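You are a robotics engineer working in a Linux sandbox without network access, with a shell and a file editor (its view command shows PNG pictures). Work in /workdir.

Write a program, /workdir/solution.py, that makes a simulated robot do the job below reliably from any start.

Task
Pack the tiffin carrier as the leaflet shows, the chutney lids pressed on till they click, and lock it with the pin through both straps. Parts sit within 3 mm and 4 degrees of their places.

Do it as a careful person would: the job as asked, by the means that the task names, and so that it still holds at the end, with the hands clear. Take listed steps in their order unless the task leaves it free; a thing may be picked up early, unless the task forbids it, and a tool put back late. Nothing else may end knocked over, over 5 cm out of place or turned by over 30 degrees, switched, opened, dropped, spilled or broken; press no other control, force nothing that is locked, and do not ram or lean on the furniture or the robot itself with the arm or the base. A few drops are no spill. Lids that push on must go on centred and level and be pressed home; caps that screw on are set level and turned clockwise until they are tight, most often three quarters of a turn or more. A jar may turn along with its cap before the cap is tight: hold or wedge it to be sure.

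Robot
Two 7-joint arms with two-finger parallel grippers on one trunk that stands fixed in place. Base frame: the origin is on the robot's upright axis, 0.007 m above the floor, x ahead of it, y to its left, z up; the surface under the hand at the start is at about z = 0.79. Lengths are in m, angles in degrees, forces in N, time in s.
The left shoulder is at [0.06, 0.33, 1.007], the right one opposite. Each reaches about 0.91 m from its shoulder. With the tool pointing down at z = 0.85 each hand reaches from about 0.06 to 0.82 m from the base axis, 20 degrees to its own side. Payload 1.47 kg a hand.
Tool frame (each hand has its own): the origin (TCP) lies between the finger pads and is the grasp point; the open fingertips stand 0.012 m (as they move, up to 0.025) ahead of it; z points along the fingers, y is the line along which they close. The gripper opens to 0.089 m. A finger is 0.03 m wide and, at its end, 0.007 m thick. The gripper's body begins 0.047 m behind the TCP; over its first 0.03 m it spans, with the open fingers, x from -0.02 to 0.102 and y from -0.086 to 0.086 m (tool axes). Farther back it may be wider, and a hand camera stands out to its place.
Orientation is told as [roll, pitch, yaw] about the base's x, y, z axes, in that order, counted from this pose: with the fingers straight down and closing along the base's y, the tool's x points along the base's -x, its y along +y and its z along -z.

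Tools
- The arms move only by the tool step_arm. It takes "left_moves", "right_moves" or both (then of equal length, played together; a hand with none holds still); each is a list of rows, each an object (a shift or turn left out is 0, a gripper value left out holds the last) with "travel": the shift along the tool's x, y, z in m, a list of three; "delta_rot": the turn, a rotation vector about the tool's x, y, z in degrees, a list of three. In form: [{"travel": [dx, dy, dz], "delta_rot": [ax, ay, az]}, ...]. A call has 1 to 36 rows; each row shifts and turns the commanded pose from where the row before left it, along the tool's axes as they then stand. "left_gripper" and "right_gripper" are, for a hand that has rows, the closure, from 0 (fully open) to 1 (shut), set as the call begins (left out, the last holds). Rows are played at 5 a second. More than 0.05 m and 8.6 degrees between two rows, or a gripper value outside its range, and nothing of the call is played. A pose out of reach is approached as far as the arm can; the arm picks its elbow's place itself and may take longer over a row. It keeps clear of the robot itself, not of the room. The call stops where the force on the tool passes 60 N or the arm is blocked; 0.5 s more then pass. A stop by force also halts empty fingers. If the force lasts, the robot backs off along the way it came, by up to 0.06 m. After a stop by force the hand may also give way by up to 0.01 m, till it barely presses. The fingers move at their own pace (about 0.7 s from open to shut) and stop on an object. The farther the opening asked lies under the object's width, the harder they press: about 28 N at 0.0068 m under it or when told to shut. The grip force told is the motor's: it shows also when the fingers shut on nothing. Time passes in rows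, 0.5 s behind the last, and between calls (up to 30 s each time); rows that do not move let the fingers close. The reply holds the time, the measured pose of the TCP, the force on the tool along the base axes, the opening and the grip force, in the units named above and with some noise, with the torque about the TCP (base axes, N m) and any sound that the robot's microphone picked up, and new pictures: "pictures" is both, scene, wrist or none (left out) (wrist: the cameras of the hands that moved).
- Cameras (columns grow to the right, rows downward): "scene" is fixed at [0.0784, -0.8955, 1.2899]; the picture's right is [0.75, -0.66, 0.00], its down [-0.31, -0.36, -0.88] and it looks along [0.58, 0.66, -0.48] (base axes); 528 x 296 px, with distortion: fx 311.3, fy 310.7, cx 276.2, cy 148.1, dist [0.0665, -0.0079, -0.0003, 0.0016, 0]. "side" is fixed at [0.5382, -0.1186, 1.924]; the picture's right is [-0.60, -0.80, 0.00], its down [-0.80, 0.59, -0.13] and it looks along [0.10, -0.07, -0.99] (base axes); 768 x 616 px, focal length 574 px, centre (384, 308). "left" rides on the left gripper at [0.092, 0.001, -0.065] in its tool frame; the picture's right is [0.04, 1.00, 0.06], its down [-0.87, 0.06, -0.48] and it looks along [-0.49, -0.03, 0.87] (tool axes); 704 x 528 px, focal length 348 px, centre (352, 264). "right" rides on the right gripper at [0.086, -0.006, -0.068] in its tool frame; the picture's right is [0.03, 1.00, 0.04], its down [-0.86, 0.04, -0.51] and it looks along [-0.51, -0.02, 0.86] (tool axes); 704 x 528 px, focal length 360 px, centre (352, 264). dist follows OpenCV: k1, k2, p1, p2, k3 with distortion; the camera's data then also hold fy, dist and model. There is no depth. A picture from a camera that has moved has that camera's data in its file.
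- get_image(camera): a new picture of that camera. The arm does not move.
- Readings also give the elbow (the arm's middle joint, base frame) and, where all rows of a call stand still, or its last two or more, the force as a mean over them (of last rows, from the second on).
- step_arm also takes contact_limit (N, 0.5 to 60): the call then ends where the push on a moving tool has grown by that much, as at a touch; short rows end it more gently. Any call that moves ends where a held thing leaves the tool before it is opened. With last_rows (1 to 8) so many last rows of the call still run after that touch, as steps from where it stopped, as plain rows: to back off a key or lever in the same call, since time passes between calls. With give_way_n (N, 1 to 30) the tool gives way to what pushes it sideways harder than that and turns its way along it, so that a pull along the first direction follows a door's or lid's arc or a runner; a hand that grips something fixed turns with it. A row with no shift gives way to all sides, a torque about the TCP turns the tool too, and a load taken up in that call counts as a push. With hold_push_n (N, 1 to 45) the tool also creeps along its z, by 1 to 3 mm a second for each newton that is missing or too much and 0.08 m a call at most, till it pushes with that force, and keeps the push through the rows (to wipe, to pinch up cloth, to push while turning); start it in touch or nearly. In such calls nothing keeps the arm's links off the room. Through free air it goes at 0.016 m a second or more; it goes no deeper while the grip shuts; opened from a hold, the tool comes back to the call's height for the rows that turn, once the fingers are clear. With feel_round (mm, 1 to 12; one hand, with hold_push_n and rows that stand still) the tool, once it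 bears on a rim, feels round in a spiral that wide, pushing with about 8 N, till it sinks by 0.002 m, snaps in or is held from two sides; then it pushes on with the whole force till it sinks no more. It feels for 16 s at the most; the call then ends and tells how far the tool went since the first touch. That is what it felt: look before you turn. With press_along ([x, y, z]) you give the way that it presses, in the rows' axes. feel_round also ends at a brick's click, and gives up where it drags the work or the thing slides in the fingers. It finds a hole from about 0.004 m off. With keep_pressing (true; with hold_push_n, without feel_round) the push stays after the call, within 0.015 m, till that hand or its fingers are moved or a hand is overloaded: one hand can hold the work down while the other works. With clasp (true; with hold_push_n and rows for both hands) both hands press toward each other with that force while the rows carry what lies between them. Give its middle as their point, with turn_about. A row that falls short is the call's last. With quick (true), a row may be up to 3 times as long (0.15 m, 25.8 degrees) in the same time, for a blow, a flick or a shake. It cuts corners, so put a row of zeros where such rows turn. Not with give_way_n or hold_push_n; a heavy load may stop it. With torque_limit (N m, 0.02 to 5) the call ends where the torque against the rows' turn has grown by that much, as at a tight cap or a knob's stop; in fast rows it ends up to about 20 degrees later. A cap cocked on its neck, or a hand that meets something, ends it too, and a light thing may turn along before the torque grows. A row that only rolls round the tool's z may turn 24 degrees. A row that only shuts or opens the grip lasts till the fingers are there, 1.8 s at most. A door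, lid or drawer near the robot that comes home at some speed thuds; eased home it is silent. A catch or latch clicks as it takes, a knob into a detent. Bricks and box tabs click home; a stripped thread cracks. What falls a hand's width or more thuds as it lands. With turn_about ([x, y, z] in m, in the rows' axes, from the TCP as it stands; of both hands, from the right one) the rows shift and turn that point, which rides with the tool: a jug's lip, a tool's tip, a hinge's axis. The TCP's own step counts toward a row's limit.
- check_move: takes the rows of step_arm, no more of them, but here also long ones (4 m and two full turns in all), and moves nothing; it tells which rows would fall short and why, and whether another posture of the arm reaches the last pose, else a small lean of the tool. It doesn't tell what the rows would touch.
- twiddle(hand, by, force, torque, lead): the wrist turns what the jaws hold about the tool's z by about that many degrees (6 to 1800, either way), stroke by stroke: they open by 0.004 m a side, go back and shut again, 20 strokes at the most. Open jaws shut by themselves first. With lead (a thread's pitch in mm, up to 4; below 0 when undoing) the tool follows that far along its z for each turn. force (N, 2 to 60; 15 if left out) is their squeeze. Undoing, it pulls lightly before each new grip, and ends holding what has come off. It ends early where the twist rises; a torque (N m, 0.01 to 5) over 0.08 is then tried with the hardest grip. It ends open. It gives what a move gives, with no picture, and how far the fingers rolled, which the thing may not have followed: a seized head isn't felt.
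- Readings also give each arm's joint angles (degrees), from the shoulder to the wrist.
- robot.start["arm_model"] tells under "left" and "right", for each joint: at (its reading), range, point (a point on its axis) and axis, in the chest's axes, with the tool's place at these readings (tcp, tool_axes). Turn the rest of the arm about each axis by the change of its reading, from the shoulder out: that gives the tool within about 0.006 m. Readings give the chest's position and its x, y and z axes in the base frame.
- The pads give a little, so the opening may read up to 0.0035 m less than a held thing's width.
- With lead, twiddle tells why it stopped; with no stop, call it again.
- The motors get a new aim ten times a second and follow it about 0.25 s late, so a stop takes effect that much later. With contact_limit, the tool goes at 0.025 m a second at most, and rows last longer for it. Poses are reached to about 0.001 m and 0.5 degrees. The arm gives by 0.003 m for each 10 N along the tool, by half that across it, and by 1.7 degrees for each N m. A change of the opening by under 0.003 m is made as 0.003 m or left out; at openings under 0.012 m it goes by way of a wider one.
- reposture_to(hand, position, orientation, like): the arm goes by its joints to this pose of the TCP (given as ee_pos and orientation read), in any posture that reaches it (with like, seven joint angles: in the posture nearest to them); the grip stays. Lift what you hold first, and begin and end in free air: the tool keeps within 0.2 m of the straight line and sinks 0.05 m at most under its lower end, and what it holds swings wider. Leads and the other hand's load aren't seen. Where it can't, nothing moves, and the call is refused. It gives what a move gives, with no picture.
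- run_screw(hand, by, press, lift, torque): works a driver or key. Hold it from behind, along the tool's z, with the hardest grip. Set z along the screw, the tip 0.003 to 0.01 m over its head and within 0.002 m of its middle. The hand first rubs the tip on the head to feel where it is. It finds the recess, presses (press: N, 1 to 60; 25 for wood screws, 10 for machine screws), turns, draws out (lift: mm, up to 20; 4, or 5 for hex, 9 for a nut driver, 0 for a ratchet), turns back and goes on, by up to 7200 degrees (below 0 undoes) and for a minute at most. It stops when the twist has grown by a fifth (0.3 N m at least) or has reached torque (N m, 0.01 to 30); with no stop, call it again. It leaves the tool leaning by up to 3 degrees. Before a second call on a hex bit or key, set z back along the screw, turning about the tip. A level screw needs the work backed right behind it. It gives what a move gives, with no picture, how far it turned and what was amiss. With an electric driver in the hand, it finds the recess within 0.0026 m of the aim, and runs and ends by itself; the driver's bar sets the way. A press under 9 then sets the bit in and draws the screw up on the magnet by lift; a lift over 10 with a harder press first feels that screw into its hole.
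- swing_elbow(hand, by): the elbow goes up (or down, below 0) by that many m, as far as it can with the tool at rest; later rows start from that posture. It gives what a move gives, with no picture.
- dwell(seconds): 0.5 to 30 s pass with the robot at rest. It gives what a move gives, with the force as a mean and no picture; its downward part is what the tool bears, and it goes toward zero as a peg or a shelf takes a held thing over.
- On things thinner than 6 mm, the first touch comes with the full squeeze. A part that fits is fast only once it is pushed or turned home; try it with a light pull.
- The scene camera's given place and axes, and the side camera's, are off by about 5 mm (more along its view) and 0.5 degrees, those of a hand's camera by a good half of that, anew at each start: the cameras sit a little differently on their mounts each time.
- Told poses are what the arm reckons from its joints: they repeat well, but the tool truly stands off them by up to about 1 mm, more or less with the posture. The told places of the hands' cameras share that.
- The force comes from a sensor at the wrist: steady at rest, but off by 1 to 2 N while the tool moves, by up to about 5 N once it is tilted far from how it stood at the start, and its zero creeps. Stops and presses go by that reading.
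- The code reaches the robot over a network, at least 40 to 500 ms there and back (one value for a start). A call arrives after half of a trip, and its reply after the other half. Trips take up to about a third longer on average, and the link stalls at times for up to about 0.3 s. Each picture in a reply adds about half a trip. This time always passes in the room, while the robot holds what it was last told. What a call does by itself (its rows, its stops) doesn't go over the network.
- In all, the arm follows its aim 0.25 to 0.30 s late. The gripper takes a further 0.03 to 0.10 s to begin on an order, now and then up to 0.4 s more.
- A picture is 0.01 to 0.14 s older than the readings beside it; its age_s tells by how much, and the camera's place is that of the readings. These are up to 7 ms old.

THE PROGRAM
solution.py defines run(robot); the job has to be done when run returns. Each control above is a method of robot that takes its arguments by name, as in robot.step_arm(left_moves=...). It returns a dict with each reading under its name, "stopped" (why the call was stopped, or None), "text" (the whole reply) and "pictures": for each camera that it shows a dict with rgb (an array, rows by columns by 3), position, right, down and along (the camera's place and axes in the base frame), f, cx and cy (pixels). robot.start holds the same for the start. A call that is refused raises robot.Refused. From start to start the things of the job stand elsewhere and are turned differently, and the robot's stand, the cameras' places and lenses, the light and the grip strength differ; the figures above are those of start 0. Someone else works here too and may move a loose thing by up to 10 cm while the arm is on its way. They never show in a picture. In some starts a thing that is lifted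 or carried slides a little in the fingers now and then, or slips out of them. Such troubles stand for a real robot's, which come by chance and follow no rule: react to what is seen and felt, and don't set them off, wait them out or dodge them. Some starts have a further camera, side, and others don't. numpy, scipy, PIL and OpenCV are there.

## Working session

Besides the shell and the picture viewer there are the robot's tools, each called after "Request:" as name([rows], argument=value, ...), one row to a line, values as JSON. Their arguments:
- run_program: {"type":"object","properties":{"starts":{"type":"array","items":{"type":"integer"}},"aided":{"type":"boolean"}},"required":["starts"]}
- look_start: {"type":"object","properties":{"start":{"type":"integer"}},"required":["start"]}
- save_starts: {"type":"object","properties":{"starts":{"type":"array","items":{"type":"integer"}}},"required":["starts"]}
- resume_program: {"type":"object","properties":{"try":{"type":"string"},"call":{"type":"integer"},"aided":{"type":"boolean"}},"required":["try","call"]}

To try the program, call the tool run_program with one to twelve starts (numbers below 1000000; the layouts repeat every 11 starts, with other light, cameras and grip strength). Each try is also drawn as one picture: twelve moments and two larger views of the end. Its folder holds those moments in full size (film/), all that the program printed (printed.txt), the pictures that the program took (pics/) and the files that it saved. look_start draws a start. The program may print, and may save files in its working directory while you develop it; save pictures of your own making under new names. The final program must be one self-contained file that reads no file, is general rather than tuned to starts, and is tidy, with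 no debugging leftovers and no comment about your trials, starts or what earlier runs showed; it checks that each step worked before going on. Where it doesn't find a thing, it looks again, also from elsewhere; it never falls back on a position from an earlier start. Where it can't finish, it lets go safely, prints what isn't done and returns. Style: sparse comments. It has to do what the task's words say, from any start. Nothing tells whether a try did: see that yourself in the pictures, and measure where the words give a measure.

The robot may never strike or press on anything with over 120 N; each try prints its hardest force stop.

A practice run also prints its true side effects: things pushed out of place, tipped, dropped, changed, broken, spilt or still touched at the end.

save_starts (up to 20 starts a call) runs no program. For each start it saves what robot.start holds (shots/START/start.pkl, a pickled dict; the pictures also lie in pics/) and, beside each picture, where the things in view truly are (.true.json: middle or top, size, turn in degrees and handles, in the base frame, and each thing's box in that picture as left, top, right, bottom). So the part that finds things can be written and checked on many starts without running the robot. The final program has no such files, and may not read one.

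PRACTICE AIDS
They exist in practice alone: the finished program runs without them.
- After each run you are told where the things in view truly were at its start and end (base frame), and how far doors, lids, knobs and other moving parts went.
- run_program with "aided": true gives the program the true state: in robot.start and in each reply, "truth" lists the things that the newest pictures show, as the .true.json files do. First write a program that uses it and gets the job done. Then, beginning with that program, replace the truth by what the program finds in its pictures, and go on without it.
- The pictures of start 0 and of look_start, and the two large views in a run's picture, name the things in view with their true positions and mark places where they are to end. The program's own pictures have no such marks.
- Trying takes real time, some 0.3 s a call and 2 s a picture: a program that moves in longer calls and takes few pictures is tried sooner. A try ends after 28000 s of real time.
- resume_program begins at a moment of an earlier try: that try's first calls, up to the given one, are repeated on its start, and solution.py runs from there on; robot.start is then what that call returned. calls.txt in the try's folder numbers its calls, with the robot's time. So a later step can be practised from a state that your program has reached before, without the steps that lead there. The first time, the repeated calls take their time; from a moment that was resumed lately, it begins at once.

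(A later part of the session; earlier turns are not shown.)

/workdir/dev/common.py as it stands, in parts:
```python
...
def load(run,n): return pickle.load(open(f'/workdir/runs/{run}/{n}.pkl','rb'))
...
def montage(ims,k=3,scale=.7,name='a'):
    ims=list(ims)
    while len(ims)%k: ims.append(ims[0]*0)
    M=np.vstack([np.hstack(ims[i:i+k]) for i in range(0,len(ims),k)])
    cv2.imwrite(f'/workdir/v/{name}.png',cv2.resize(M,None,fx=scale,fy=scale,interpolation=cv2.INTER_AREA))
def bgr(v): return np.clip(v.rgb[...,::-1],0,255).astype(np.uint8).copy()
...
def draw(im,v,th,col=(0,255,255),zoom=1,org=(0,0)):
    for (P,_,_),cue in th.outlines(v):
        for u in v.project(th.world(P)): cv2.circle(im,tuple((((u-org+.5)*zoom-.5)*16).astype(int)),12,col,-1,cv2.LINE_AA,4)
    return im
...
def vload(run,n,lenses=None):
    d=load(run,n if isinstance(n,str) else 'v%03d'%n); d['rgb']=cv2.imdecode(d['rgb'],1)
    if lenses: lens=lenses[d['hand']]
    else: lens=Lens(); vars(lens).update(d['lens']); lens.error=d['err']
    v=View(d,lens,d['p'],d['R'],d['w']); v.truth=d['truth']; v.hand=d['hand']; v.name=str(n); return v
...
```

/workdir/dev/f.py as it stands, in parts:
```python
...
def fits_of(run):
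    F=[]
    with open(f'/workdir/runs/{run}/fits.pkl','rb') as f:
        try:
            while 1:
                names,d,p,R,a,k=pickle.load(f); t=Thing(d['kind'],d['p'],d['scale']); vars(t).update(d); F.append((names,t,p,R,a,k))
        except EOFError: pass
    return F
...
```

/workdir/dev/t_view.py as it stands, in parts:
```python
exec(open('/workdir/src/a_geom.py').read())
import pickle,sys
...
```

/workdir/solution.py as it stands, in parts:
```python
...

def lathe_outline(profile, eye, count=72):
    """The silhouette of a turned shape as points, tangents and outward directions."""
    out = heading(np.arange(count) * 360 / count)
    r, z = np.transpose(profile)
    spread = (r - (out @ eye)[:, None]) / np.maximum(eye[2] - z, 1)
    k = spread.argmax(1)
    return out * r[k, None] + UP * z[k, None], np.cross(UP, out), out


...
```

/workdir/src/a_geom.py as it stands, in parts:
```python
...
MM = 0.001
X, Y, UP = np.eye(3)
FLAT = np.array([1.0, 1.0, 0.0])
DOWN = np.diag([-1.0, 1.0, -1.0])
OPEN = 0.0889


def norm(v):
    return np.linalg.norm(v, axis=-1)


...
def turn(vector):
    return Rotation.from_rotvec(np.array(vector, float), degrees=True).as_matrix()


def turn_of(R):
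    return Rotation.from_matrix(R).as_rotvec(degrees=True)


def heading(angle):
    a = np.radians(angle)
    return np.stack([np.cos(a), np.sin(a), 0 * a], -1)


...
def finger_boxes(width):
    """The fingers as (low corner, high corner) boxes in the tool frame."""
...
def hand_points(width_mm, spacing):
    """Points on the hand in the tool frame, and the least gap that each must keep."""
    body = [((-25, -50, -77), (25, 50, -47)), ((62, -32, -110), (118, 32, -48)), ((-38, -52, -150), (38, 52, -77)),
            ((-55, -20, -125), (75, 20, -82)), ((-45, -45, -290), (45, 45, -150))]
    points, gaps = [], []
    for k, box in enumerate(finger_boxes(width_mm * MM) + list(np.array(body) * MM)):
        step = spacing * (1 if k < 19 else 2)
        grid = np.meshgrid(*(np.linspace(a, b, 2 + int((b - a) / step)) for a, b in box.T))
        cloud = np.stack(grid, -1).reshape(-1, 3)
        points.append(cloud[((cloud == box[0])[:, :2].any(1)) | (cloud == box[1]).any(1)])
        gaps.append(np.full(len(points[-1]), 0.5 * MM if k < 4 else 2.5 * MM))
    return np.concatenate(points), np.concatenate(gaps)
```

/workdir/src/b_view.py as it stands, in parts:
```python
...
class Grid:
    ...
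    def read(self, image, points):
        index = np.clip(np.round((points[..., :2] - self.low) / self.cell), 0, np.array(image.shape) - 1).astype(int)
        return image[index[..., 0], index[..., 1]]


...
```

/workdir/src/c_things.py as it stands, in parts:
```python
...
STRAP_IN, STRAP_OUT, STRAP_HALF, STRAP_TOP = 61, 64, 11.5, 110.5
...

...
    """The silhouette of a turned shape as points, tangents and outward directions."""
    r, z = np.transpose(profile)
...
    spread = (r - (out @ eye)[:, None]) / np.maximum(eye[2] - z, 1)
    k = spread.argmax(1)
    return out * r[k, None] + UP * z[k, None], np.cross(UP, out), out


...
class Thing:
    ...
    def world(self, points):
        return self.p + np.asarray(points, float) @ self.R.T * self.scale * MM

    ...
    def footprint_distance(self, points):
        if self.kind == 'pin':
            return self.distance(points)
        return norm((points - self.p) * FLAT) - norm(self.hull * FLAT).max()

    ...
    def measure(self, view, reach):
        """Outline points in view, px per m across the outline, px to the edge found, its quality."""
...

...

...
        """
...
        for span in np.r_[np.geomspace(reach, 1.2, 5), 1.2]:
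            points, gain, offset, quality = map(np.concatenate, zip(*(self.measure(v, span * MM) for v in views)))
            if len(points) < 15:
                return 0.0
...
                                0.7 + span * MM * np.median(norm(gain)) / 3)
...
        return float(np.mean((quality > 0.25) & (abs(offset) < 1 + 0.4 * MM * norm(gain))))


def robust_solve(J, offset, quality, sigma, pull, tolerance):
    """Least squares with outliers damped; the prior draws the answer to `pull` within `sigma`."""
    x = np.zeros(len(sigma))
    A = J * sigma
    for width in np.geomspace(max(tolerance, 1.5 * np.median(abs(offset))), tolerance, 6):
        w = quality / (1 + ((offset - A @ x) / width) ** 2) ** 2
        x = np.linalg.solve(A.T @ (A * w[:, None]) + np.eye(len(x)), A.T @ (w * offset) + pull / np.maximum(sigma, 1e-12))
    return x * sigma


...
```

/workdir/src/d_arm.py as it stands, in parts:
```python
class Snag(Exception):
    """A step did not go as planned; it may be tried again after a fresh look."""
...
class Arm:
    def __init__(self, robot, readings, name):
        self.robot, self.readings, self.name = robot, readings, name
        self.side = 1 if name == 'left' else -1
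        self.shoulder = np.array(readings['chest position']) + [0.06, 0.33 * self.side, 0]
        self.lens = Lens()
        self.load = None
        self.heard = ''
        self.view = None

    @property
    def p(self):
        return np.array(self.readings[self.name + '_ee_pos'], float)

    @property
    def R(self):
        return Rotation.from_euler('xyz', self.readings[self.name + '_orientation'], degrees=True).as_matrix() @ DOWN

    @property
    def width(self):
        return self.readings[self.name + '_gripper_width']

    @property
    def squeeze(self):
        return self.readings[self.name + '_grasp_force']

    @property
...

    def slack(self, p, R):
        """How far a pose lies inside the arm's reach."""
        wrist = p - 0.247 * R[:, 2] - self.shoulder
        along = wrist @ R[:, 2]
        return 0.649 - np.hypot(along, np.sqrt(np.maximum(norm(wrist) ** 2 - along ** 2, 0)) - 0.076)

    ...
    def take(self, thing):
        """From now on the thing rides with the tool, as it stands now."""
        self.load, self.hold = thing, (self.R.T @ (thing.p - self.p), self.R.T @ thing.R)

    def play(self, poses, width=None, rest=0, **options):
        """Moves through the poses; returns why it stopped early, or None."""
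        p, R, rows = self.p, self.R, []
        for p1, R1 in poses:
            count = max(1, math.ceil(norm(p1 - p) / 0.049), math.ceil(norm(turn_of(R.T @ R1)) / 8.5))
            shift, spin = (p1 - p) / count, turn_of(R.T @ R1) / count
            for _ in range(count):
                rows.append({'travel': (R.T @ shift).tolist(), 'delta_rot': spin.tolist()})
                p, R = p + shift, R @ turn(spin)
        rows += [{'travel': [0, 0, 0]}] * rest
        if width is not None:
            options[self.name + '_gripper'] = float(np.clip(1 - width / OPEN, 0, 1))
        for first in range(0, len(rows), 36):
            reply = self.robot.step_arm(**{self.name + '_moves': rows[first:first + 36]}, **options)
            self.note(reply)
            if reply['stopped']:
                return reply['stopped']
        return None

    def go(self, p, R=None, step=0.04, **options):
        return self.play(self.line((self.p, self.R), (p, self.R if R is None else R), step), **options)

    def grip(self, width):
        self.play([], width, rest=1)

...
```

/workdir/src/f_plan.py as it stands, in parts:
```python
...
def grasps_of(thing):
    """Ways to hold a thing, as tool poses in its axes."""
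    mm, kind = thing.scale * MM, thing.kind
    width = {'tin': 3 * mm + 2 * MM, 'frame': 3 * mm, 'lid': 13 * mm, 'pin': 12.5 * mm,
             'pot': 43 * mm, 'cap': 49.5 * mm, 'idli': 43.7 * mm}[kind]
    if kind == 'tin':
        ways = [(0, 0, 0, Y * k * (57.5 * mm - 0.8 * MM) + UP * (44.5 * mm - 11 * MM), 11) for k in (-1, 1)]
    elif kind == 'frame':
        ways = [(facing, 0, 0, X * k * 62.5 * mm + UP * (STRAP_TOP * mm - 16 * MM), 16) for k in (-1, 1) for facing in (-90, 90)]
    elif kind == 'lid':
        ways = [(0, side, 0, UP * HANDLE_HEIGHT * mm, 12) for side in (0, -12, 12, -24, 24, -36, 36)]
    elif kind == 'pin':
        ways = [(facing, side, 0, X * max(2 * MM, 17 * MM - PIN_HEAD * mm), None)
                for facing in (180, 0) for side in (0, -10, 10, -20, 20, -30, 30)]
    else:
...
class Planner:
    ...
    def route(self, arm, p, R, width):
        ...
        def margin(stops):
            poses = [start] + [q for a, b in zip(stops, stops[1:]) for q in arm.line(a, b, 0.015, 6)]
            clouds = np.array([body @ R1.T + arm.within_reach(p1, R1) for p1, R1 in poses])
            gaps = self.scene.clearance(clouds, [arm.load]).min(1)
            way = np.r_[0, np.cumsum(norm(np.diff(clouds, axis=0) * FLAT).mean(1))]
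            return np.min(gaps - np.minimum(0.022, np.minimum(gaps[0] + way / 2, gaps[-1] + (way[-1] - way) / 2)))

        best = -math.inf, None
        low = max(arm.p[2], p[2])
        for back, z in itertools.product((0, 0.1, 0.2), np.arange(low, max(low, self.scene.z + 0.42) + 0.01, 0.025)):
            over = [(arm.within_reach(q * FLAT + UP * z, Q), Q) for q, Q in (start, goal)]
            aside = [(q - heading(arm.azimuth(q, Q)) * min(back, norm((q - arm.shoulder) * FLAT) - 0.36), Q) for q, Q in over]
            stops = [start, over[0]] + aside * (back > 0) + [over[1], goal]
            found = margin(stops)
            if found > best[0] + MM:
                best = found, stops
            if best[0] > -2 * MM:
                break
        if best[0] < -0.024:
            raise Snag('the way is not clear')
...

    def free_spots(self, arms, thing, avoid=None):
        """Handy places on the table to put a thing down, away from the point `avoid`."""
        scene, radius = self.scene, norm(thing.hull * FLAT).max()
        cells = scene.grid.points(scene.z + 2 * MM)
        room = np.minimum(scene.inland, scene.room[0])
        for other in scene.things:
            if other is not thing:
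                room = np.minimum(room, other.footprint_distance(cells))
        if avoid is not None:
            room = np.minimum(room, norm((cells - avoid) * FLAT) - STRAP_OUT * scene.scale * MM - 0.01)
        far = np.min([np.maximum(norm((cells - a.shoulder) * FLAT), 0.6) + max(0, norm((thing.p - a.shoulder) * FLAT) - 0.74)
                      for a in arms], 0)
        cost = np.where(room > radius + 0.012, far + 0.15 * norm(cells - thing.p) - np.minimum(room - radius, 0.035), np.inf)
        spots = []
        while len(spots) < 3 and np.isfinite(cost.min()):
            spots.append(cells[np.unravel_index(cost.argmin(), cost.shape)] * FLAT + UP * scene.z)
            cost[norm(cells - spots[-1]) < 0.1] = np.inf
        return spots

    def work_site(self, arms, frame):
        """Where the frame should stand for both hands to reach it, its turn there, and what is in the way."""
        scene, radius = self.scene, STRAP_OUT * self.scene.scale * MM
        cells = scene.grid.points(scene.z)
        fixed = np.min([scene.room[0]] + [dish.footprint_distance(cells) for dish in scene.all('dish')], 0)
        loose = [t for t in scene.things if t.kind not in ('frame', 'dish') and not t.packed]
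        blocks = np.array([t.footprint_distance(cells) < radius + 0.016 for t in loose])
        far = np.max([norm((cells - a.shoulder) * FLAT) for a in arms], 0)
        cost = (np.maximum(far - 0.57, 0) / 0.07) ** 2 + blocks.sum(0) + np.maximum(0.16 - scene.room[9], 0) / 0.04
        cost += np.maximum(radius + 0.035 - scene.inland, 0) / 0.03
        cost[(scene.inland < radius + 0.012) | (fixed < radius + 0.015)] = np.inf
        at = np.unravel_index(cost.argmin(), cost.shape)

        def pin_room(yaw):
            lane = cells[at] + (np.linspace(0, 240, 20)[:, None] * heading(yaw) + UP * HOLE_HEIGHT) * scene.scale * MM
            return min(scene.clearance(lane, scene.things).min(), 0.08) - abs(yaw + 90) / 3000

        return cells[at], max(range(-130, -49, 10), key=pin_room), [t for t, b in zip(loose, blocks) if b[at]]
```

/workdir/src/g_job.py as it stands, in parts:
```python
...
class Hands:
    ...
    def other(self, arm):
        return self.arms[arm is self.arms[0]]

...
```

View /workdir/v/a.png

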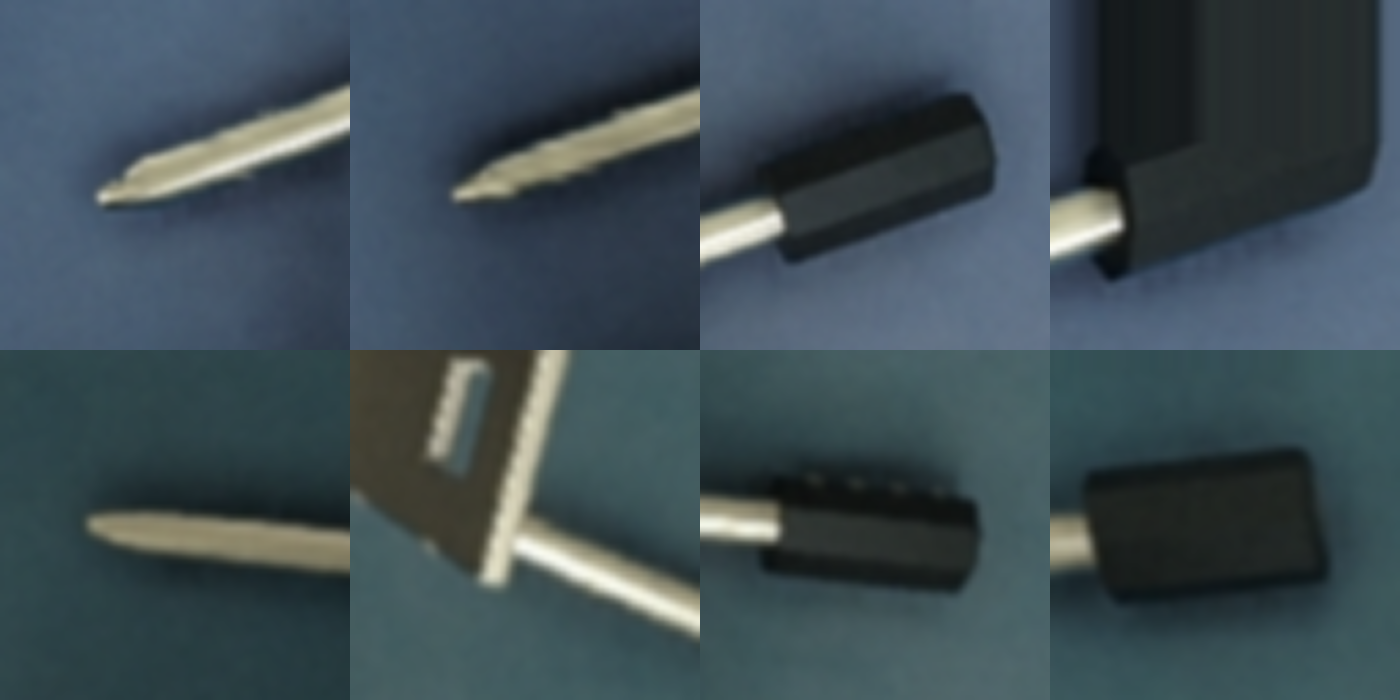

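```bash
cd /workdir && python - <<'E'
import re
p='src/c_things.py'; s=open(p).read()
s=s.replace('''def lathe_outline(profile, eye, count=72):
    """The silhouette of a turned shape as points, tangents and outward directions."""
    out = heading(np.arange(count) * 360 / count)
    r, z = np.transpose(profile)
''','''def lathe_outline(profile, eye):
    """The silhouette of a turned shape as points, tangents and outward directions."""
    r, z = np.transpose(profile)
    out = heading(np.arange(0, 360, np.clip(norm(eye - UP * z[0]) / r[0], 1.5, 5)))
''')
a=s.index('    def fit(self, views, reach'); b=s.index('def robust_solve')
s=s[:a]+'''    def fit(self, views, reach, shift=(20, 20, 0), twist=(0, 0, 0), about=None):
        """Fits the pose to the views and returns the share of the outline found.

        It may change by about `shift` mm and `twist` degrees, along the axes and round the point of `about`.
        """
        sigma, total = np.r_[np.multiply(shift, MM), np.radians(twist)] / 2, np.zeros(6)
        pivot, axes = about or (self.p, np.eye(3))
        for span in np.r_[np.geomspace(reach, 1.2, 5), 1.2]:
            points, gain, offset, quality = map(np.concatenate, zip(*(self.measure(v, span * MM) for v in views)))
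            if len(points) < 15:
                return 0.0
            step = robust_solve(np.c_[gain @ axes, np.cross(points - pivot, gain) @ axes], offset, quality, sigma, -total,
                                0.7 + span * MM * np.median(norm(gain)) / 3)
            spin, total = turn(np.degrees(axes @ step[3:])), total + step
            self.p, self.R = pivot + axes @ step[:3] + spin @ (self.p - pivot), spin @ self.R
            pivot = pivot + axes @ step[:3]
        return float(np.mean((quality > 0.25) & (abs(offset) < 1 + 0.4 * MM * norm(gain))))


'''+s[b:]
open(p,'w').write(s)
E
cat > /tmp/t.py <<'E'
__name__='x'
exec(open('/workdir/dev/f.py').read())
F=fits_of('009_start4'); v=vload('009_start4',17); names,t,p,R,a,k=F[-1]
sh=t.fit([v],8,(2,1,12),(3,8,2),(v.p+v.R[:,2]*.018,v.R))
print(sh,(t.p-p)@v.R*1e3,turn_of(t.R@R.T)@v.R,t.world([0,0,22.25]))
montage([draw(bgr(v),v,t,(255,0,255))],1,1)
E
python /tmp/t.py; sed -n 1,60p dev/e3.py | head -70; grep -n "held thing\|left the tool" runs/*/printed.txt runs/*/log.txt | head -5
```

```text
1.0 [-0.2848  0.061   5.6522] [ 0.1973 -0.9749  0.1424] [0.6589 0.3798 0.7592]

def run(robot):
    b = Bot(robot); L = Arm(b, 'left'); A = Arm(b, 'right')
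    T = truth(robot)
    fr = T['tiffin frame'][0]; z0 = fr['foot_top_z'][0]; s = fr['size'][0] / 0.128
    xy = lambda t: np.array(t['centre'][:2] + [z0])
    F = xy(fr); fy = fr['yaw']
    def show(d, *names):
        for t in d['truth']:
            if t['name'] in names: print('     ', t['name'], t['centre'], t['yaw'], t['tilt'], t['foot_top_z'])
    tin = max(T['tiffin tin'], key=lambda t: np.linalg.norm(xy(t) - F)); c = xy(tin)
    R = hand_R(fy, 20); g = c + heading(fy - 90) * 0.0565 * s
    A.go(g + UP * 0.2, R, width=0.03); A.go(g + UP * 0.12, R)
    A.go(g + UP * (0.0445 * s) - 0.012 * R[:, 2] - UP * .008, R, step=0.02, still=2); off = A.p - c; A.grip(0)
    A.go(g + UP * 0.2, R, still=3, tag='lifted'); show(A.snap('tin_held'), 'tiffin tin')
    A.go(F + off + UP * 0.15, R, still=3)
    A.go(F + off + UP * 0.13 + heading(fy) * 0.0035, R)
    A.go(A.p - UP * 0.1, R, contact_limit=5, tag='down')
    print(b.s['text'])
    A.grip(0.02); A.go(A.p + UP * 0.1); A.go(F + UP * 0.2, hand_R(fy), width=0.089, still=2); d = A.snap('tin_in'); show(d, 'tiffin tin', 'tiffin frame')
    t2 = max([t for t in d['truth'] if t['name'] == 'tiffin tin'], key=lambda t: t['centre'][2]); F = xy(t2)
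    R = hand_R(fy + 90)
    for name, sg in (('tomato chutney pot', 1), ('mint chutney pot', -1)):
        c = xy(T[name][0]); w = 0.043 * s
        A.path([(c + UP * 0.2, R), (c + UP * 0.09, R)], width=w + 0.014, still=1); A.snap(name[:4] + '_hover')
        A.go(c + UP * (0.005 + tip_off(w)), R, step=0.02, still=1); A.grip(w - 0.004)
        t = F + heading(fy + 90) * sg * 0.0265 * s
        A.path([(c + UP * 0.17, R), (t + UP * 0.17, R)], still=1); A.go(t + UP * 0.15, R); show(A.snap(name[:4] + '_held'), name)
        A.go(t + UP * 0.06, R, contact_limit=4, tag='down'); A.grip(w + 0.006); A.go(A.p + UP * 0.1, R)
        d = A.snap(name[:4] + '_in'); show(d, name)
    for lid, name, e in zip(T['chutney pot lid'], ('tomato chutney pot', 'mint chutney pot'), (0, 0.002)):
        c = xy(lid); w = 0.05 * s
        t = xy([t for t in d['truth'] if t['name'] == name][0]) + heading(fy + 90) * e
        A.path([(c + UP * 0.18, R), (c + UP * 0.08, R)], width=w + 0.014, still=1); A.snap('cap_hover')
        A.go(c + UP * (0.002 + tip_off(w)), R, step=0.02, still=1); A.grip(0)
        A.path([(c + UP * 0.17, R), (t + UP * 0.17, R)], still=1); A.go(t + UP * 0.13, R); show(A.snap(name[:4] + 'cap_held'), 'chutney pot lid')
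        A.go(t + UP * 0.06, R, contact_limit=3, tag='touch'); show(A.snap(name[:4] + 'cap_touch'), 'chutney pot lid', name)
        for i in range(12):
            b.s = robot.step_arm(right_moves=[{'travel': [0, 0, .0012]}]); A.log('push')
            if A.F[2] > 35: break
        show(A.snap(name[:4] + 'cap_pushed'), 'chutney pot lid', name)
        b.s = robot.step_arm(right_moves=[{'travel': [0, 0, -.0003 * A.F[2]]}]); A.log('ease')
        A.grip(w + 0.006); A.go(A.p + UP * 0.07, R)
        show(A.snap(name[:4] + 'cap_in'), 'chutney pot lid', name)
        A.go(t + UP * 0.125, R, width=0.012)
        A.go(t + UP * 0.08, R, contact_limit=40, tag='press'); print(b.s['text'][-600:])
        A.go(t + UP * 0.19, R); A.grip(0.089); show(A.snap(name[:4] + 'cap_done'), 'chutney pot lid', name)
    lid = T['tiffin lid'][0]; c = xy(lid)
    R = hand_R(lid['yaw'] + 90, 18)
    A.path([(c + UP * 0.2 - heading(30) * .03, R), (c + UP * 0.12, R)], width=0.04, still=1); A.snap('lid_hover')
    A.go(c + UP * 0.0395 * s - R[:, 2] * 0.012, R, step=0.02, still=1); A.grip(0)
    R2 = hand_R(fy + 90, 18); t = F + UP * 0.0395 * s - R2[:, 2] * 0.012
    A.path([(c + UP * 0.19 - heading(30) * .02, R), (t + UP * .15, R2)], still=1); A.go(t + UP * .135, R2); show(A.snap('lid_held'), 'tiffin lid')
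    A.go(t + UP * .07, R2, contact_limit=4, tag='down'); A.grip(0.04); A.go(A.p + UP * .1); show(A.snap('lid_in'), 'tiffin lid', 'tiffin frame', 'tiffin tin')
runs/006_start10/printed.txt:106:149.2 right  [ 0.7578 -0.2058  0.8536] err [ -4.2   1.2 -27.4] [0.  1.1 0.5] F [0.2, 0.0, 0.7] M [-0.01, 0.04, 0.0] w 0.0124 0.1 stopped in row 2 (right hand): the held thing left the tool; the commanded pose is now the measured one {'stopped in row 2 (right hand)': 'the held thing left the tool; the commanded pose is now the measured one'}
```

```bash
cd /workdir && grep -h " down \| touch \| lifted " runs/00[56]_start10/printed.txt | cut -c1-210; grep -h -A22 "tag='down'\| down " runs/005_start10/printed.txt | sed -n 2,16p | cut -c1-200; grep -h " push " runs/005_start10/printed.txt | head -12 | cut -c1-170
```

```text
43.7 right lifted [ 0.5067 -0.2366  0.8904] err [-0.  -0.3 -0.6] [-0.1  0.2 -0.1] F [0.3, -0.2, -2.8] M [0.06, 0.21, 0.0] w 0.0052 26.8  {'left_mean force': [-0.21, 0.06, -0.04], 'right_mean force': [0.01, -0.1
52.9 right down [ 0.6713 -0.1832  0.7466] err [ 0.4  0.7 10.3] [ 0.  -0.3 -0. ] F [0.1, 0.1, -1.7] M [-0.03, 0.14, 0.0] w 0.0052 27.1 stopped in row 3 (right hand): the force on the tool changed by as much as w
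72.5 right lifted [ 0.5154 -0.0641  0.8903] err [ 0.  -0.4 -0.7] [ 0.1  0.2 -0.1] F [0.5, -0.5, -2.1] M [0.09, 0.18, -0.02] w 0.0056 27.3  {'right_mean force': [0.32, -0.82, -1.91]}
79.9 right down [ 0.6718 -0.1835  0.7955] err [ 0.6  1.6 20.4] [-0.1 -0.2  0.3] F [0.6, 0.6, -0.4] M [0.11, 0.09, 0.07] w 0.0056 27.7 stopped in row 3 (right hand): the force on the tool changed by as much as w
98.1 right down [ 0.7628 -0.2068  0.7743] err [-0.6  0.4 23.3] [-0.4  0.2  0.1] F [0.3, -0.5, 0.6] M [0.02, 0.0, 0.01] w 0.0472 18.2 stopped in row 3 (right hand): the force on the tool changed by as much as wa
113.8 right down [ 0.7049 -0.1943  0.775 ] err [ 0.3  0.5 24. ] [ 0.   0.2 -0. ] F [0.4, 0.1, 0.4] M [0.01, 0.07, 0.0] w 0.0472 18.2 stopped in row 3 (right hand): the force on the tool changed by as much as wa
129.7 right touch [ 0.7625 -0.2071  0.791 ] err [ 0.5 -0.1 40. ] [-0.2  0.2 -0.1] F [0.1, -0.3, 1.2] M [0.05, -0.01, 0.01] w 0.0552 27.7 stopped in row 2 (right hand): the force on the tool changed by as much a
163.8 right touch [ 0.707  -0.1959  0.8   ] err [ 1.  -0.5 49. ] [ 0.   0.  -0.3] F [-0.2, -0.5, 0.9] M [0.07, -0.01, 0.0] w 0.0552 27.9 stopped in row 1 (right hand): the force on the tool changed by as much a
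195.4 right down [ 0.7298 -0.1996  0.847 ] err [-0.6  0.6 29.8] [ 0.1 -0.2 -0.2] F [0.0, 0.3, -1.5] M [0.02, 0.03, 0.0] w 0.0148 28.1 stopped in row 2 (right hand): the force on the tool changed by as much as w
54.3 right rest [ 0.6714 -0.1831  0.7467] err [0.1 0.1 0.1] [0. 0. 0.] F [0.3, -0.2, -2.2] M [0.01, 0.16, -0.01] w 0.0052 26.8  {'left_mean force': [-0.08, -0.09, -0.02], 'right_mean force': [0.14, -0
55.3 right grip [ 0.6716 -0.183   0.7462]  F [0.2, 0.3, -0.1] M [-0.04, 0.03, 0.0] w 0.02 0.0  {'left_mean force': [-0.1, -0.08, -0.01], 'right_mean force': [0.15, -0.06, -0.54], "right joints allow a
56.6 right  [ 0.6718 -0.1832  0.8666] err [ 0.2 -0.2  0.4] [ 0.1 -0.1 -0.1] F [0.7, 0.2, 0.6] M [-0.02, 0.09, 0.0] w 0.02 0.0  {"right joints allow a turn about the tool's z of": [70.0, -310.0]}
58.0 right  [ 0.7339 -0.1981  0.8904] err [-0.1 -0.1 -0.6] [-0.1  0.1  0.1] F [0.4, 0.0, 0.1] M [0.0, 0.07, 0.0] w 0.0888 0.0  {'left_mean force': [-0.11, 0.1, 0.04], 'right_mean force': [0.52, -0.2, 
[{'name': 'tiffin frame', 'centre': [0.734, -0.198, 0.753], 'size': [0.145, 0.134, 0.125], 'yaw': -102.0, 'tilt': 0, 'foot_top_z': [0.691, 0.816]}, {'name': 'tiffin tin', 'centre': [0.578, -0.077, 0.7
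61.2 right  [ 0.4195 -0.3599  1.0486] err [-0.5  0.1 -1.4] [0.1 0.2 0.4] F [0.3, -0.3, -0.3] M [0.04, 0.03, -0.01] w 0.0888 0.1  {"right joints allow a turn about the tool's z of": [190.0, -240.0]}
```

```bash
cd /workdir && python - <<'E'
p='src/a_geom.py'; s=open(p).read()
s=s.replace('''OPEN = 0.0889
''','''OPEN = 0.0889
# The gripper's body, the camera and the wrist as boxes in the tool frame.
HAND_BOXES = list(np.array([((-25, -50, -77), (25, 50, -47)), ((62, -32, -110), (118, 32, -48)), ((-38, -52, -150), (38, 52, -77)),
                            ((-55, -20, -125), (75, 20, -82)), ((-45, -45, -290), (45, 45, -150))]) * MM)
''')
a=s.index("    body = [((-25"); b=s.index("    points, gaps = [], []")
s=s[:a]+s[b:]
s=s.replace("finger_boxes(width_mm * MM) + list(np.array(body) * MM)","finger_boxes(width_mm * MM) + HAND_BOXES")
open(p,'w').write(s)

p='src/d_arm.py'; s=open(p).read()
s=s.replace('''    def slack(self, p, R):''','''    @property
    def moment(self):
        return np.array(self.readings[self.name + '_moment'], float)

    @property
    def holding(self):
        return bool(self.load) and self.width > 0.5 * self.gripped[0] and self.squeeze > 0.3 * self.gripped[1]

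    def slack(self, p, R):''')
s=s.replace('''        self.load = None
        self.heard''','''        self.load, self.hold, self.gripped, self.origin = None, None, None, None
        self.heard''')
s=s.replace('''        self.load, self.hold = thing, (self.R.T @ (thing.p - self.p), self.R.T @ thing.R)
''','''        if thing is not self.load:
            self.gripped, self.origin = (self.width, self.squeeze), (thing.p, thing.R)
        self.load, self.hold = thing, (self.R.T @ (thing.p - self.p), self.R.T @ thing.R)

    def putting(self, p, R, rise=0.0):
        """The tool pose that puts the load at this pose, or `rise` above it."""
        axes = R @ self.hold[1].T
        return p - axes @ self.hold[0] + UP * rise, axes
''')
s=s.replace('''            if reply['stopped']:
                return reply['stopped']
        return None
''','''            if self.load and not self.holding:
                raise Snag('the %s slipped out of the fingers' % self.load.kind)
            if 'left the tool' in (reply['stopped'] or ''):
                gaps = [norm(p - self.p) + norm(turn_of(R @ self.R.T)) / 300 for p, R in poses]
                return self.play(poses[np.argmin(gaps or 0):], width, rest, **options)
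            if reply['stopped']:
                return reply['stopped']
        return None
''')
s=s.replace('''    def grip(self, width):''','''    def settle(self, p, R):
        for _ in range(3):
            if norm(self.p - p) > 0.45 * MM or norm(turn_of(self.R @ R.T)) > 0.35:
                self.go(p, R)

    def grip(self, width):''')
open(p,'w').write(s)

p='src/f_plan.py'; s=open(p).read()
s=s.replace("UP * (44.5 * mm - 11 * MM), 11)","UP * (44.5 * mm - 11 * MM), 11)")
s=s.replace('''        low = max(arm.p[2], p[2])
''','''        low = max(arm.p[2], p[2])
        if norm((p - arm.p) * FLAT) > 0.05:
            low = max(low, self.scene.z + 0.06 * self.scene.scale - min((body @ Q[2]).min() for Q in (arm.R, R)))
''')
a=s.index("    def free_spots"); b=s.index("    def work_site")
s=s[:a]+'''    def free_poses(self, arms, thing, avoid):
        """Handy poses in which to put a thing down on the table, away from the point `avoid`."""
        scene = self.scene
        cells = scene.grid.points(scene.z + 2 * MM)
        room = np.min([scene.inland, scene.room[0], norm((cells - avoid) * FLAT) - STRAP_OUT * scene.scale * MM - 0.01]
                      + [other.footprint_distance(cells) for other in scene.things if other is not thing], 0)
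        reaches = [np.maximum(norm((cells - a.shoulder) * FLAT), 0.6) for a in arms]
        far = np.min([r + max(0, norm((thing.p - a.shoulder) * FLAT) - 0.74) for r, a in zip(reaches, arms)], 0)
        far += 0.15 * norm(cells - thing.p) + (reaches[-1] if thing.kind == 'pin' else 0)
        poses = []
        for yaw in range(0, 360, 30):
            R = turn(UP * yaw) @ thing.R
            spare = np.min([scene.grid.read(room, cells + point) for point in np.unique(thing.hull * FLAT, axis=0) @ R.T], 0)
            cost = np.where(spare > 0.014, far - np.minimum(spare, 0.035), np.inf)
            for _ in range(3):
                if np.isfinite(cost.min()):
                    spot = cells[np.unravel_index(cost.argmin(), cost.shape)]
                    poses.append((spot * FLAT + UP * thing.p[2], R))
                    cost[norm(cells - spot) < 0.1] = np.inf
        return poses

'''+s[b:]
open(p,'w').write(s)
E
grep -n "44.5 \* mm - 11" src/f_plan.py; sed -n 28,40p src/f_plan.py
```

```text
14:        ways = [(0, 0, 0, Y * k * (57.5 * mm - 0.8 * MM) + UP * (44.5 * mm - 11 * MM), 11) for k in (-1, 1)]
        centre = centre + R[:, 0] * shift * MM
        if depth is None:
            lowest = {'pot': 8 * MM, 'cap': 2 * MM, 'idli': 2.5 * MM, 'pin': 1.8 * MM - 6 * mm}[kind]
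            corner = 15 * MM * abs(R[2, 0]) + (width / 2 + 7 * MM) * abs(R[2, 1])
            depth = (centre[2] - corner - lowest) / -R[2, 2] / MM
        if depth > (-2.5 if kind == 'pin' else 1):
            cost = (abs(lean) + 1.5 * abs(side)) / 45 + abs(shift) / 25
            grasps.append(Grasp(centre + R[:, 2] * (depth * MM - tip_length(width)), R, width, cost))
    return sorted(grasps, key=lambda g: g.cost)


def alike(kind, p, R):
    """The poses that are as good as this one, the part being symmetric."""
```

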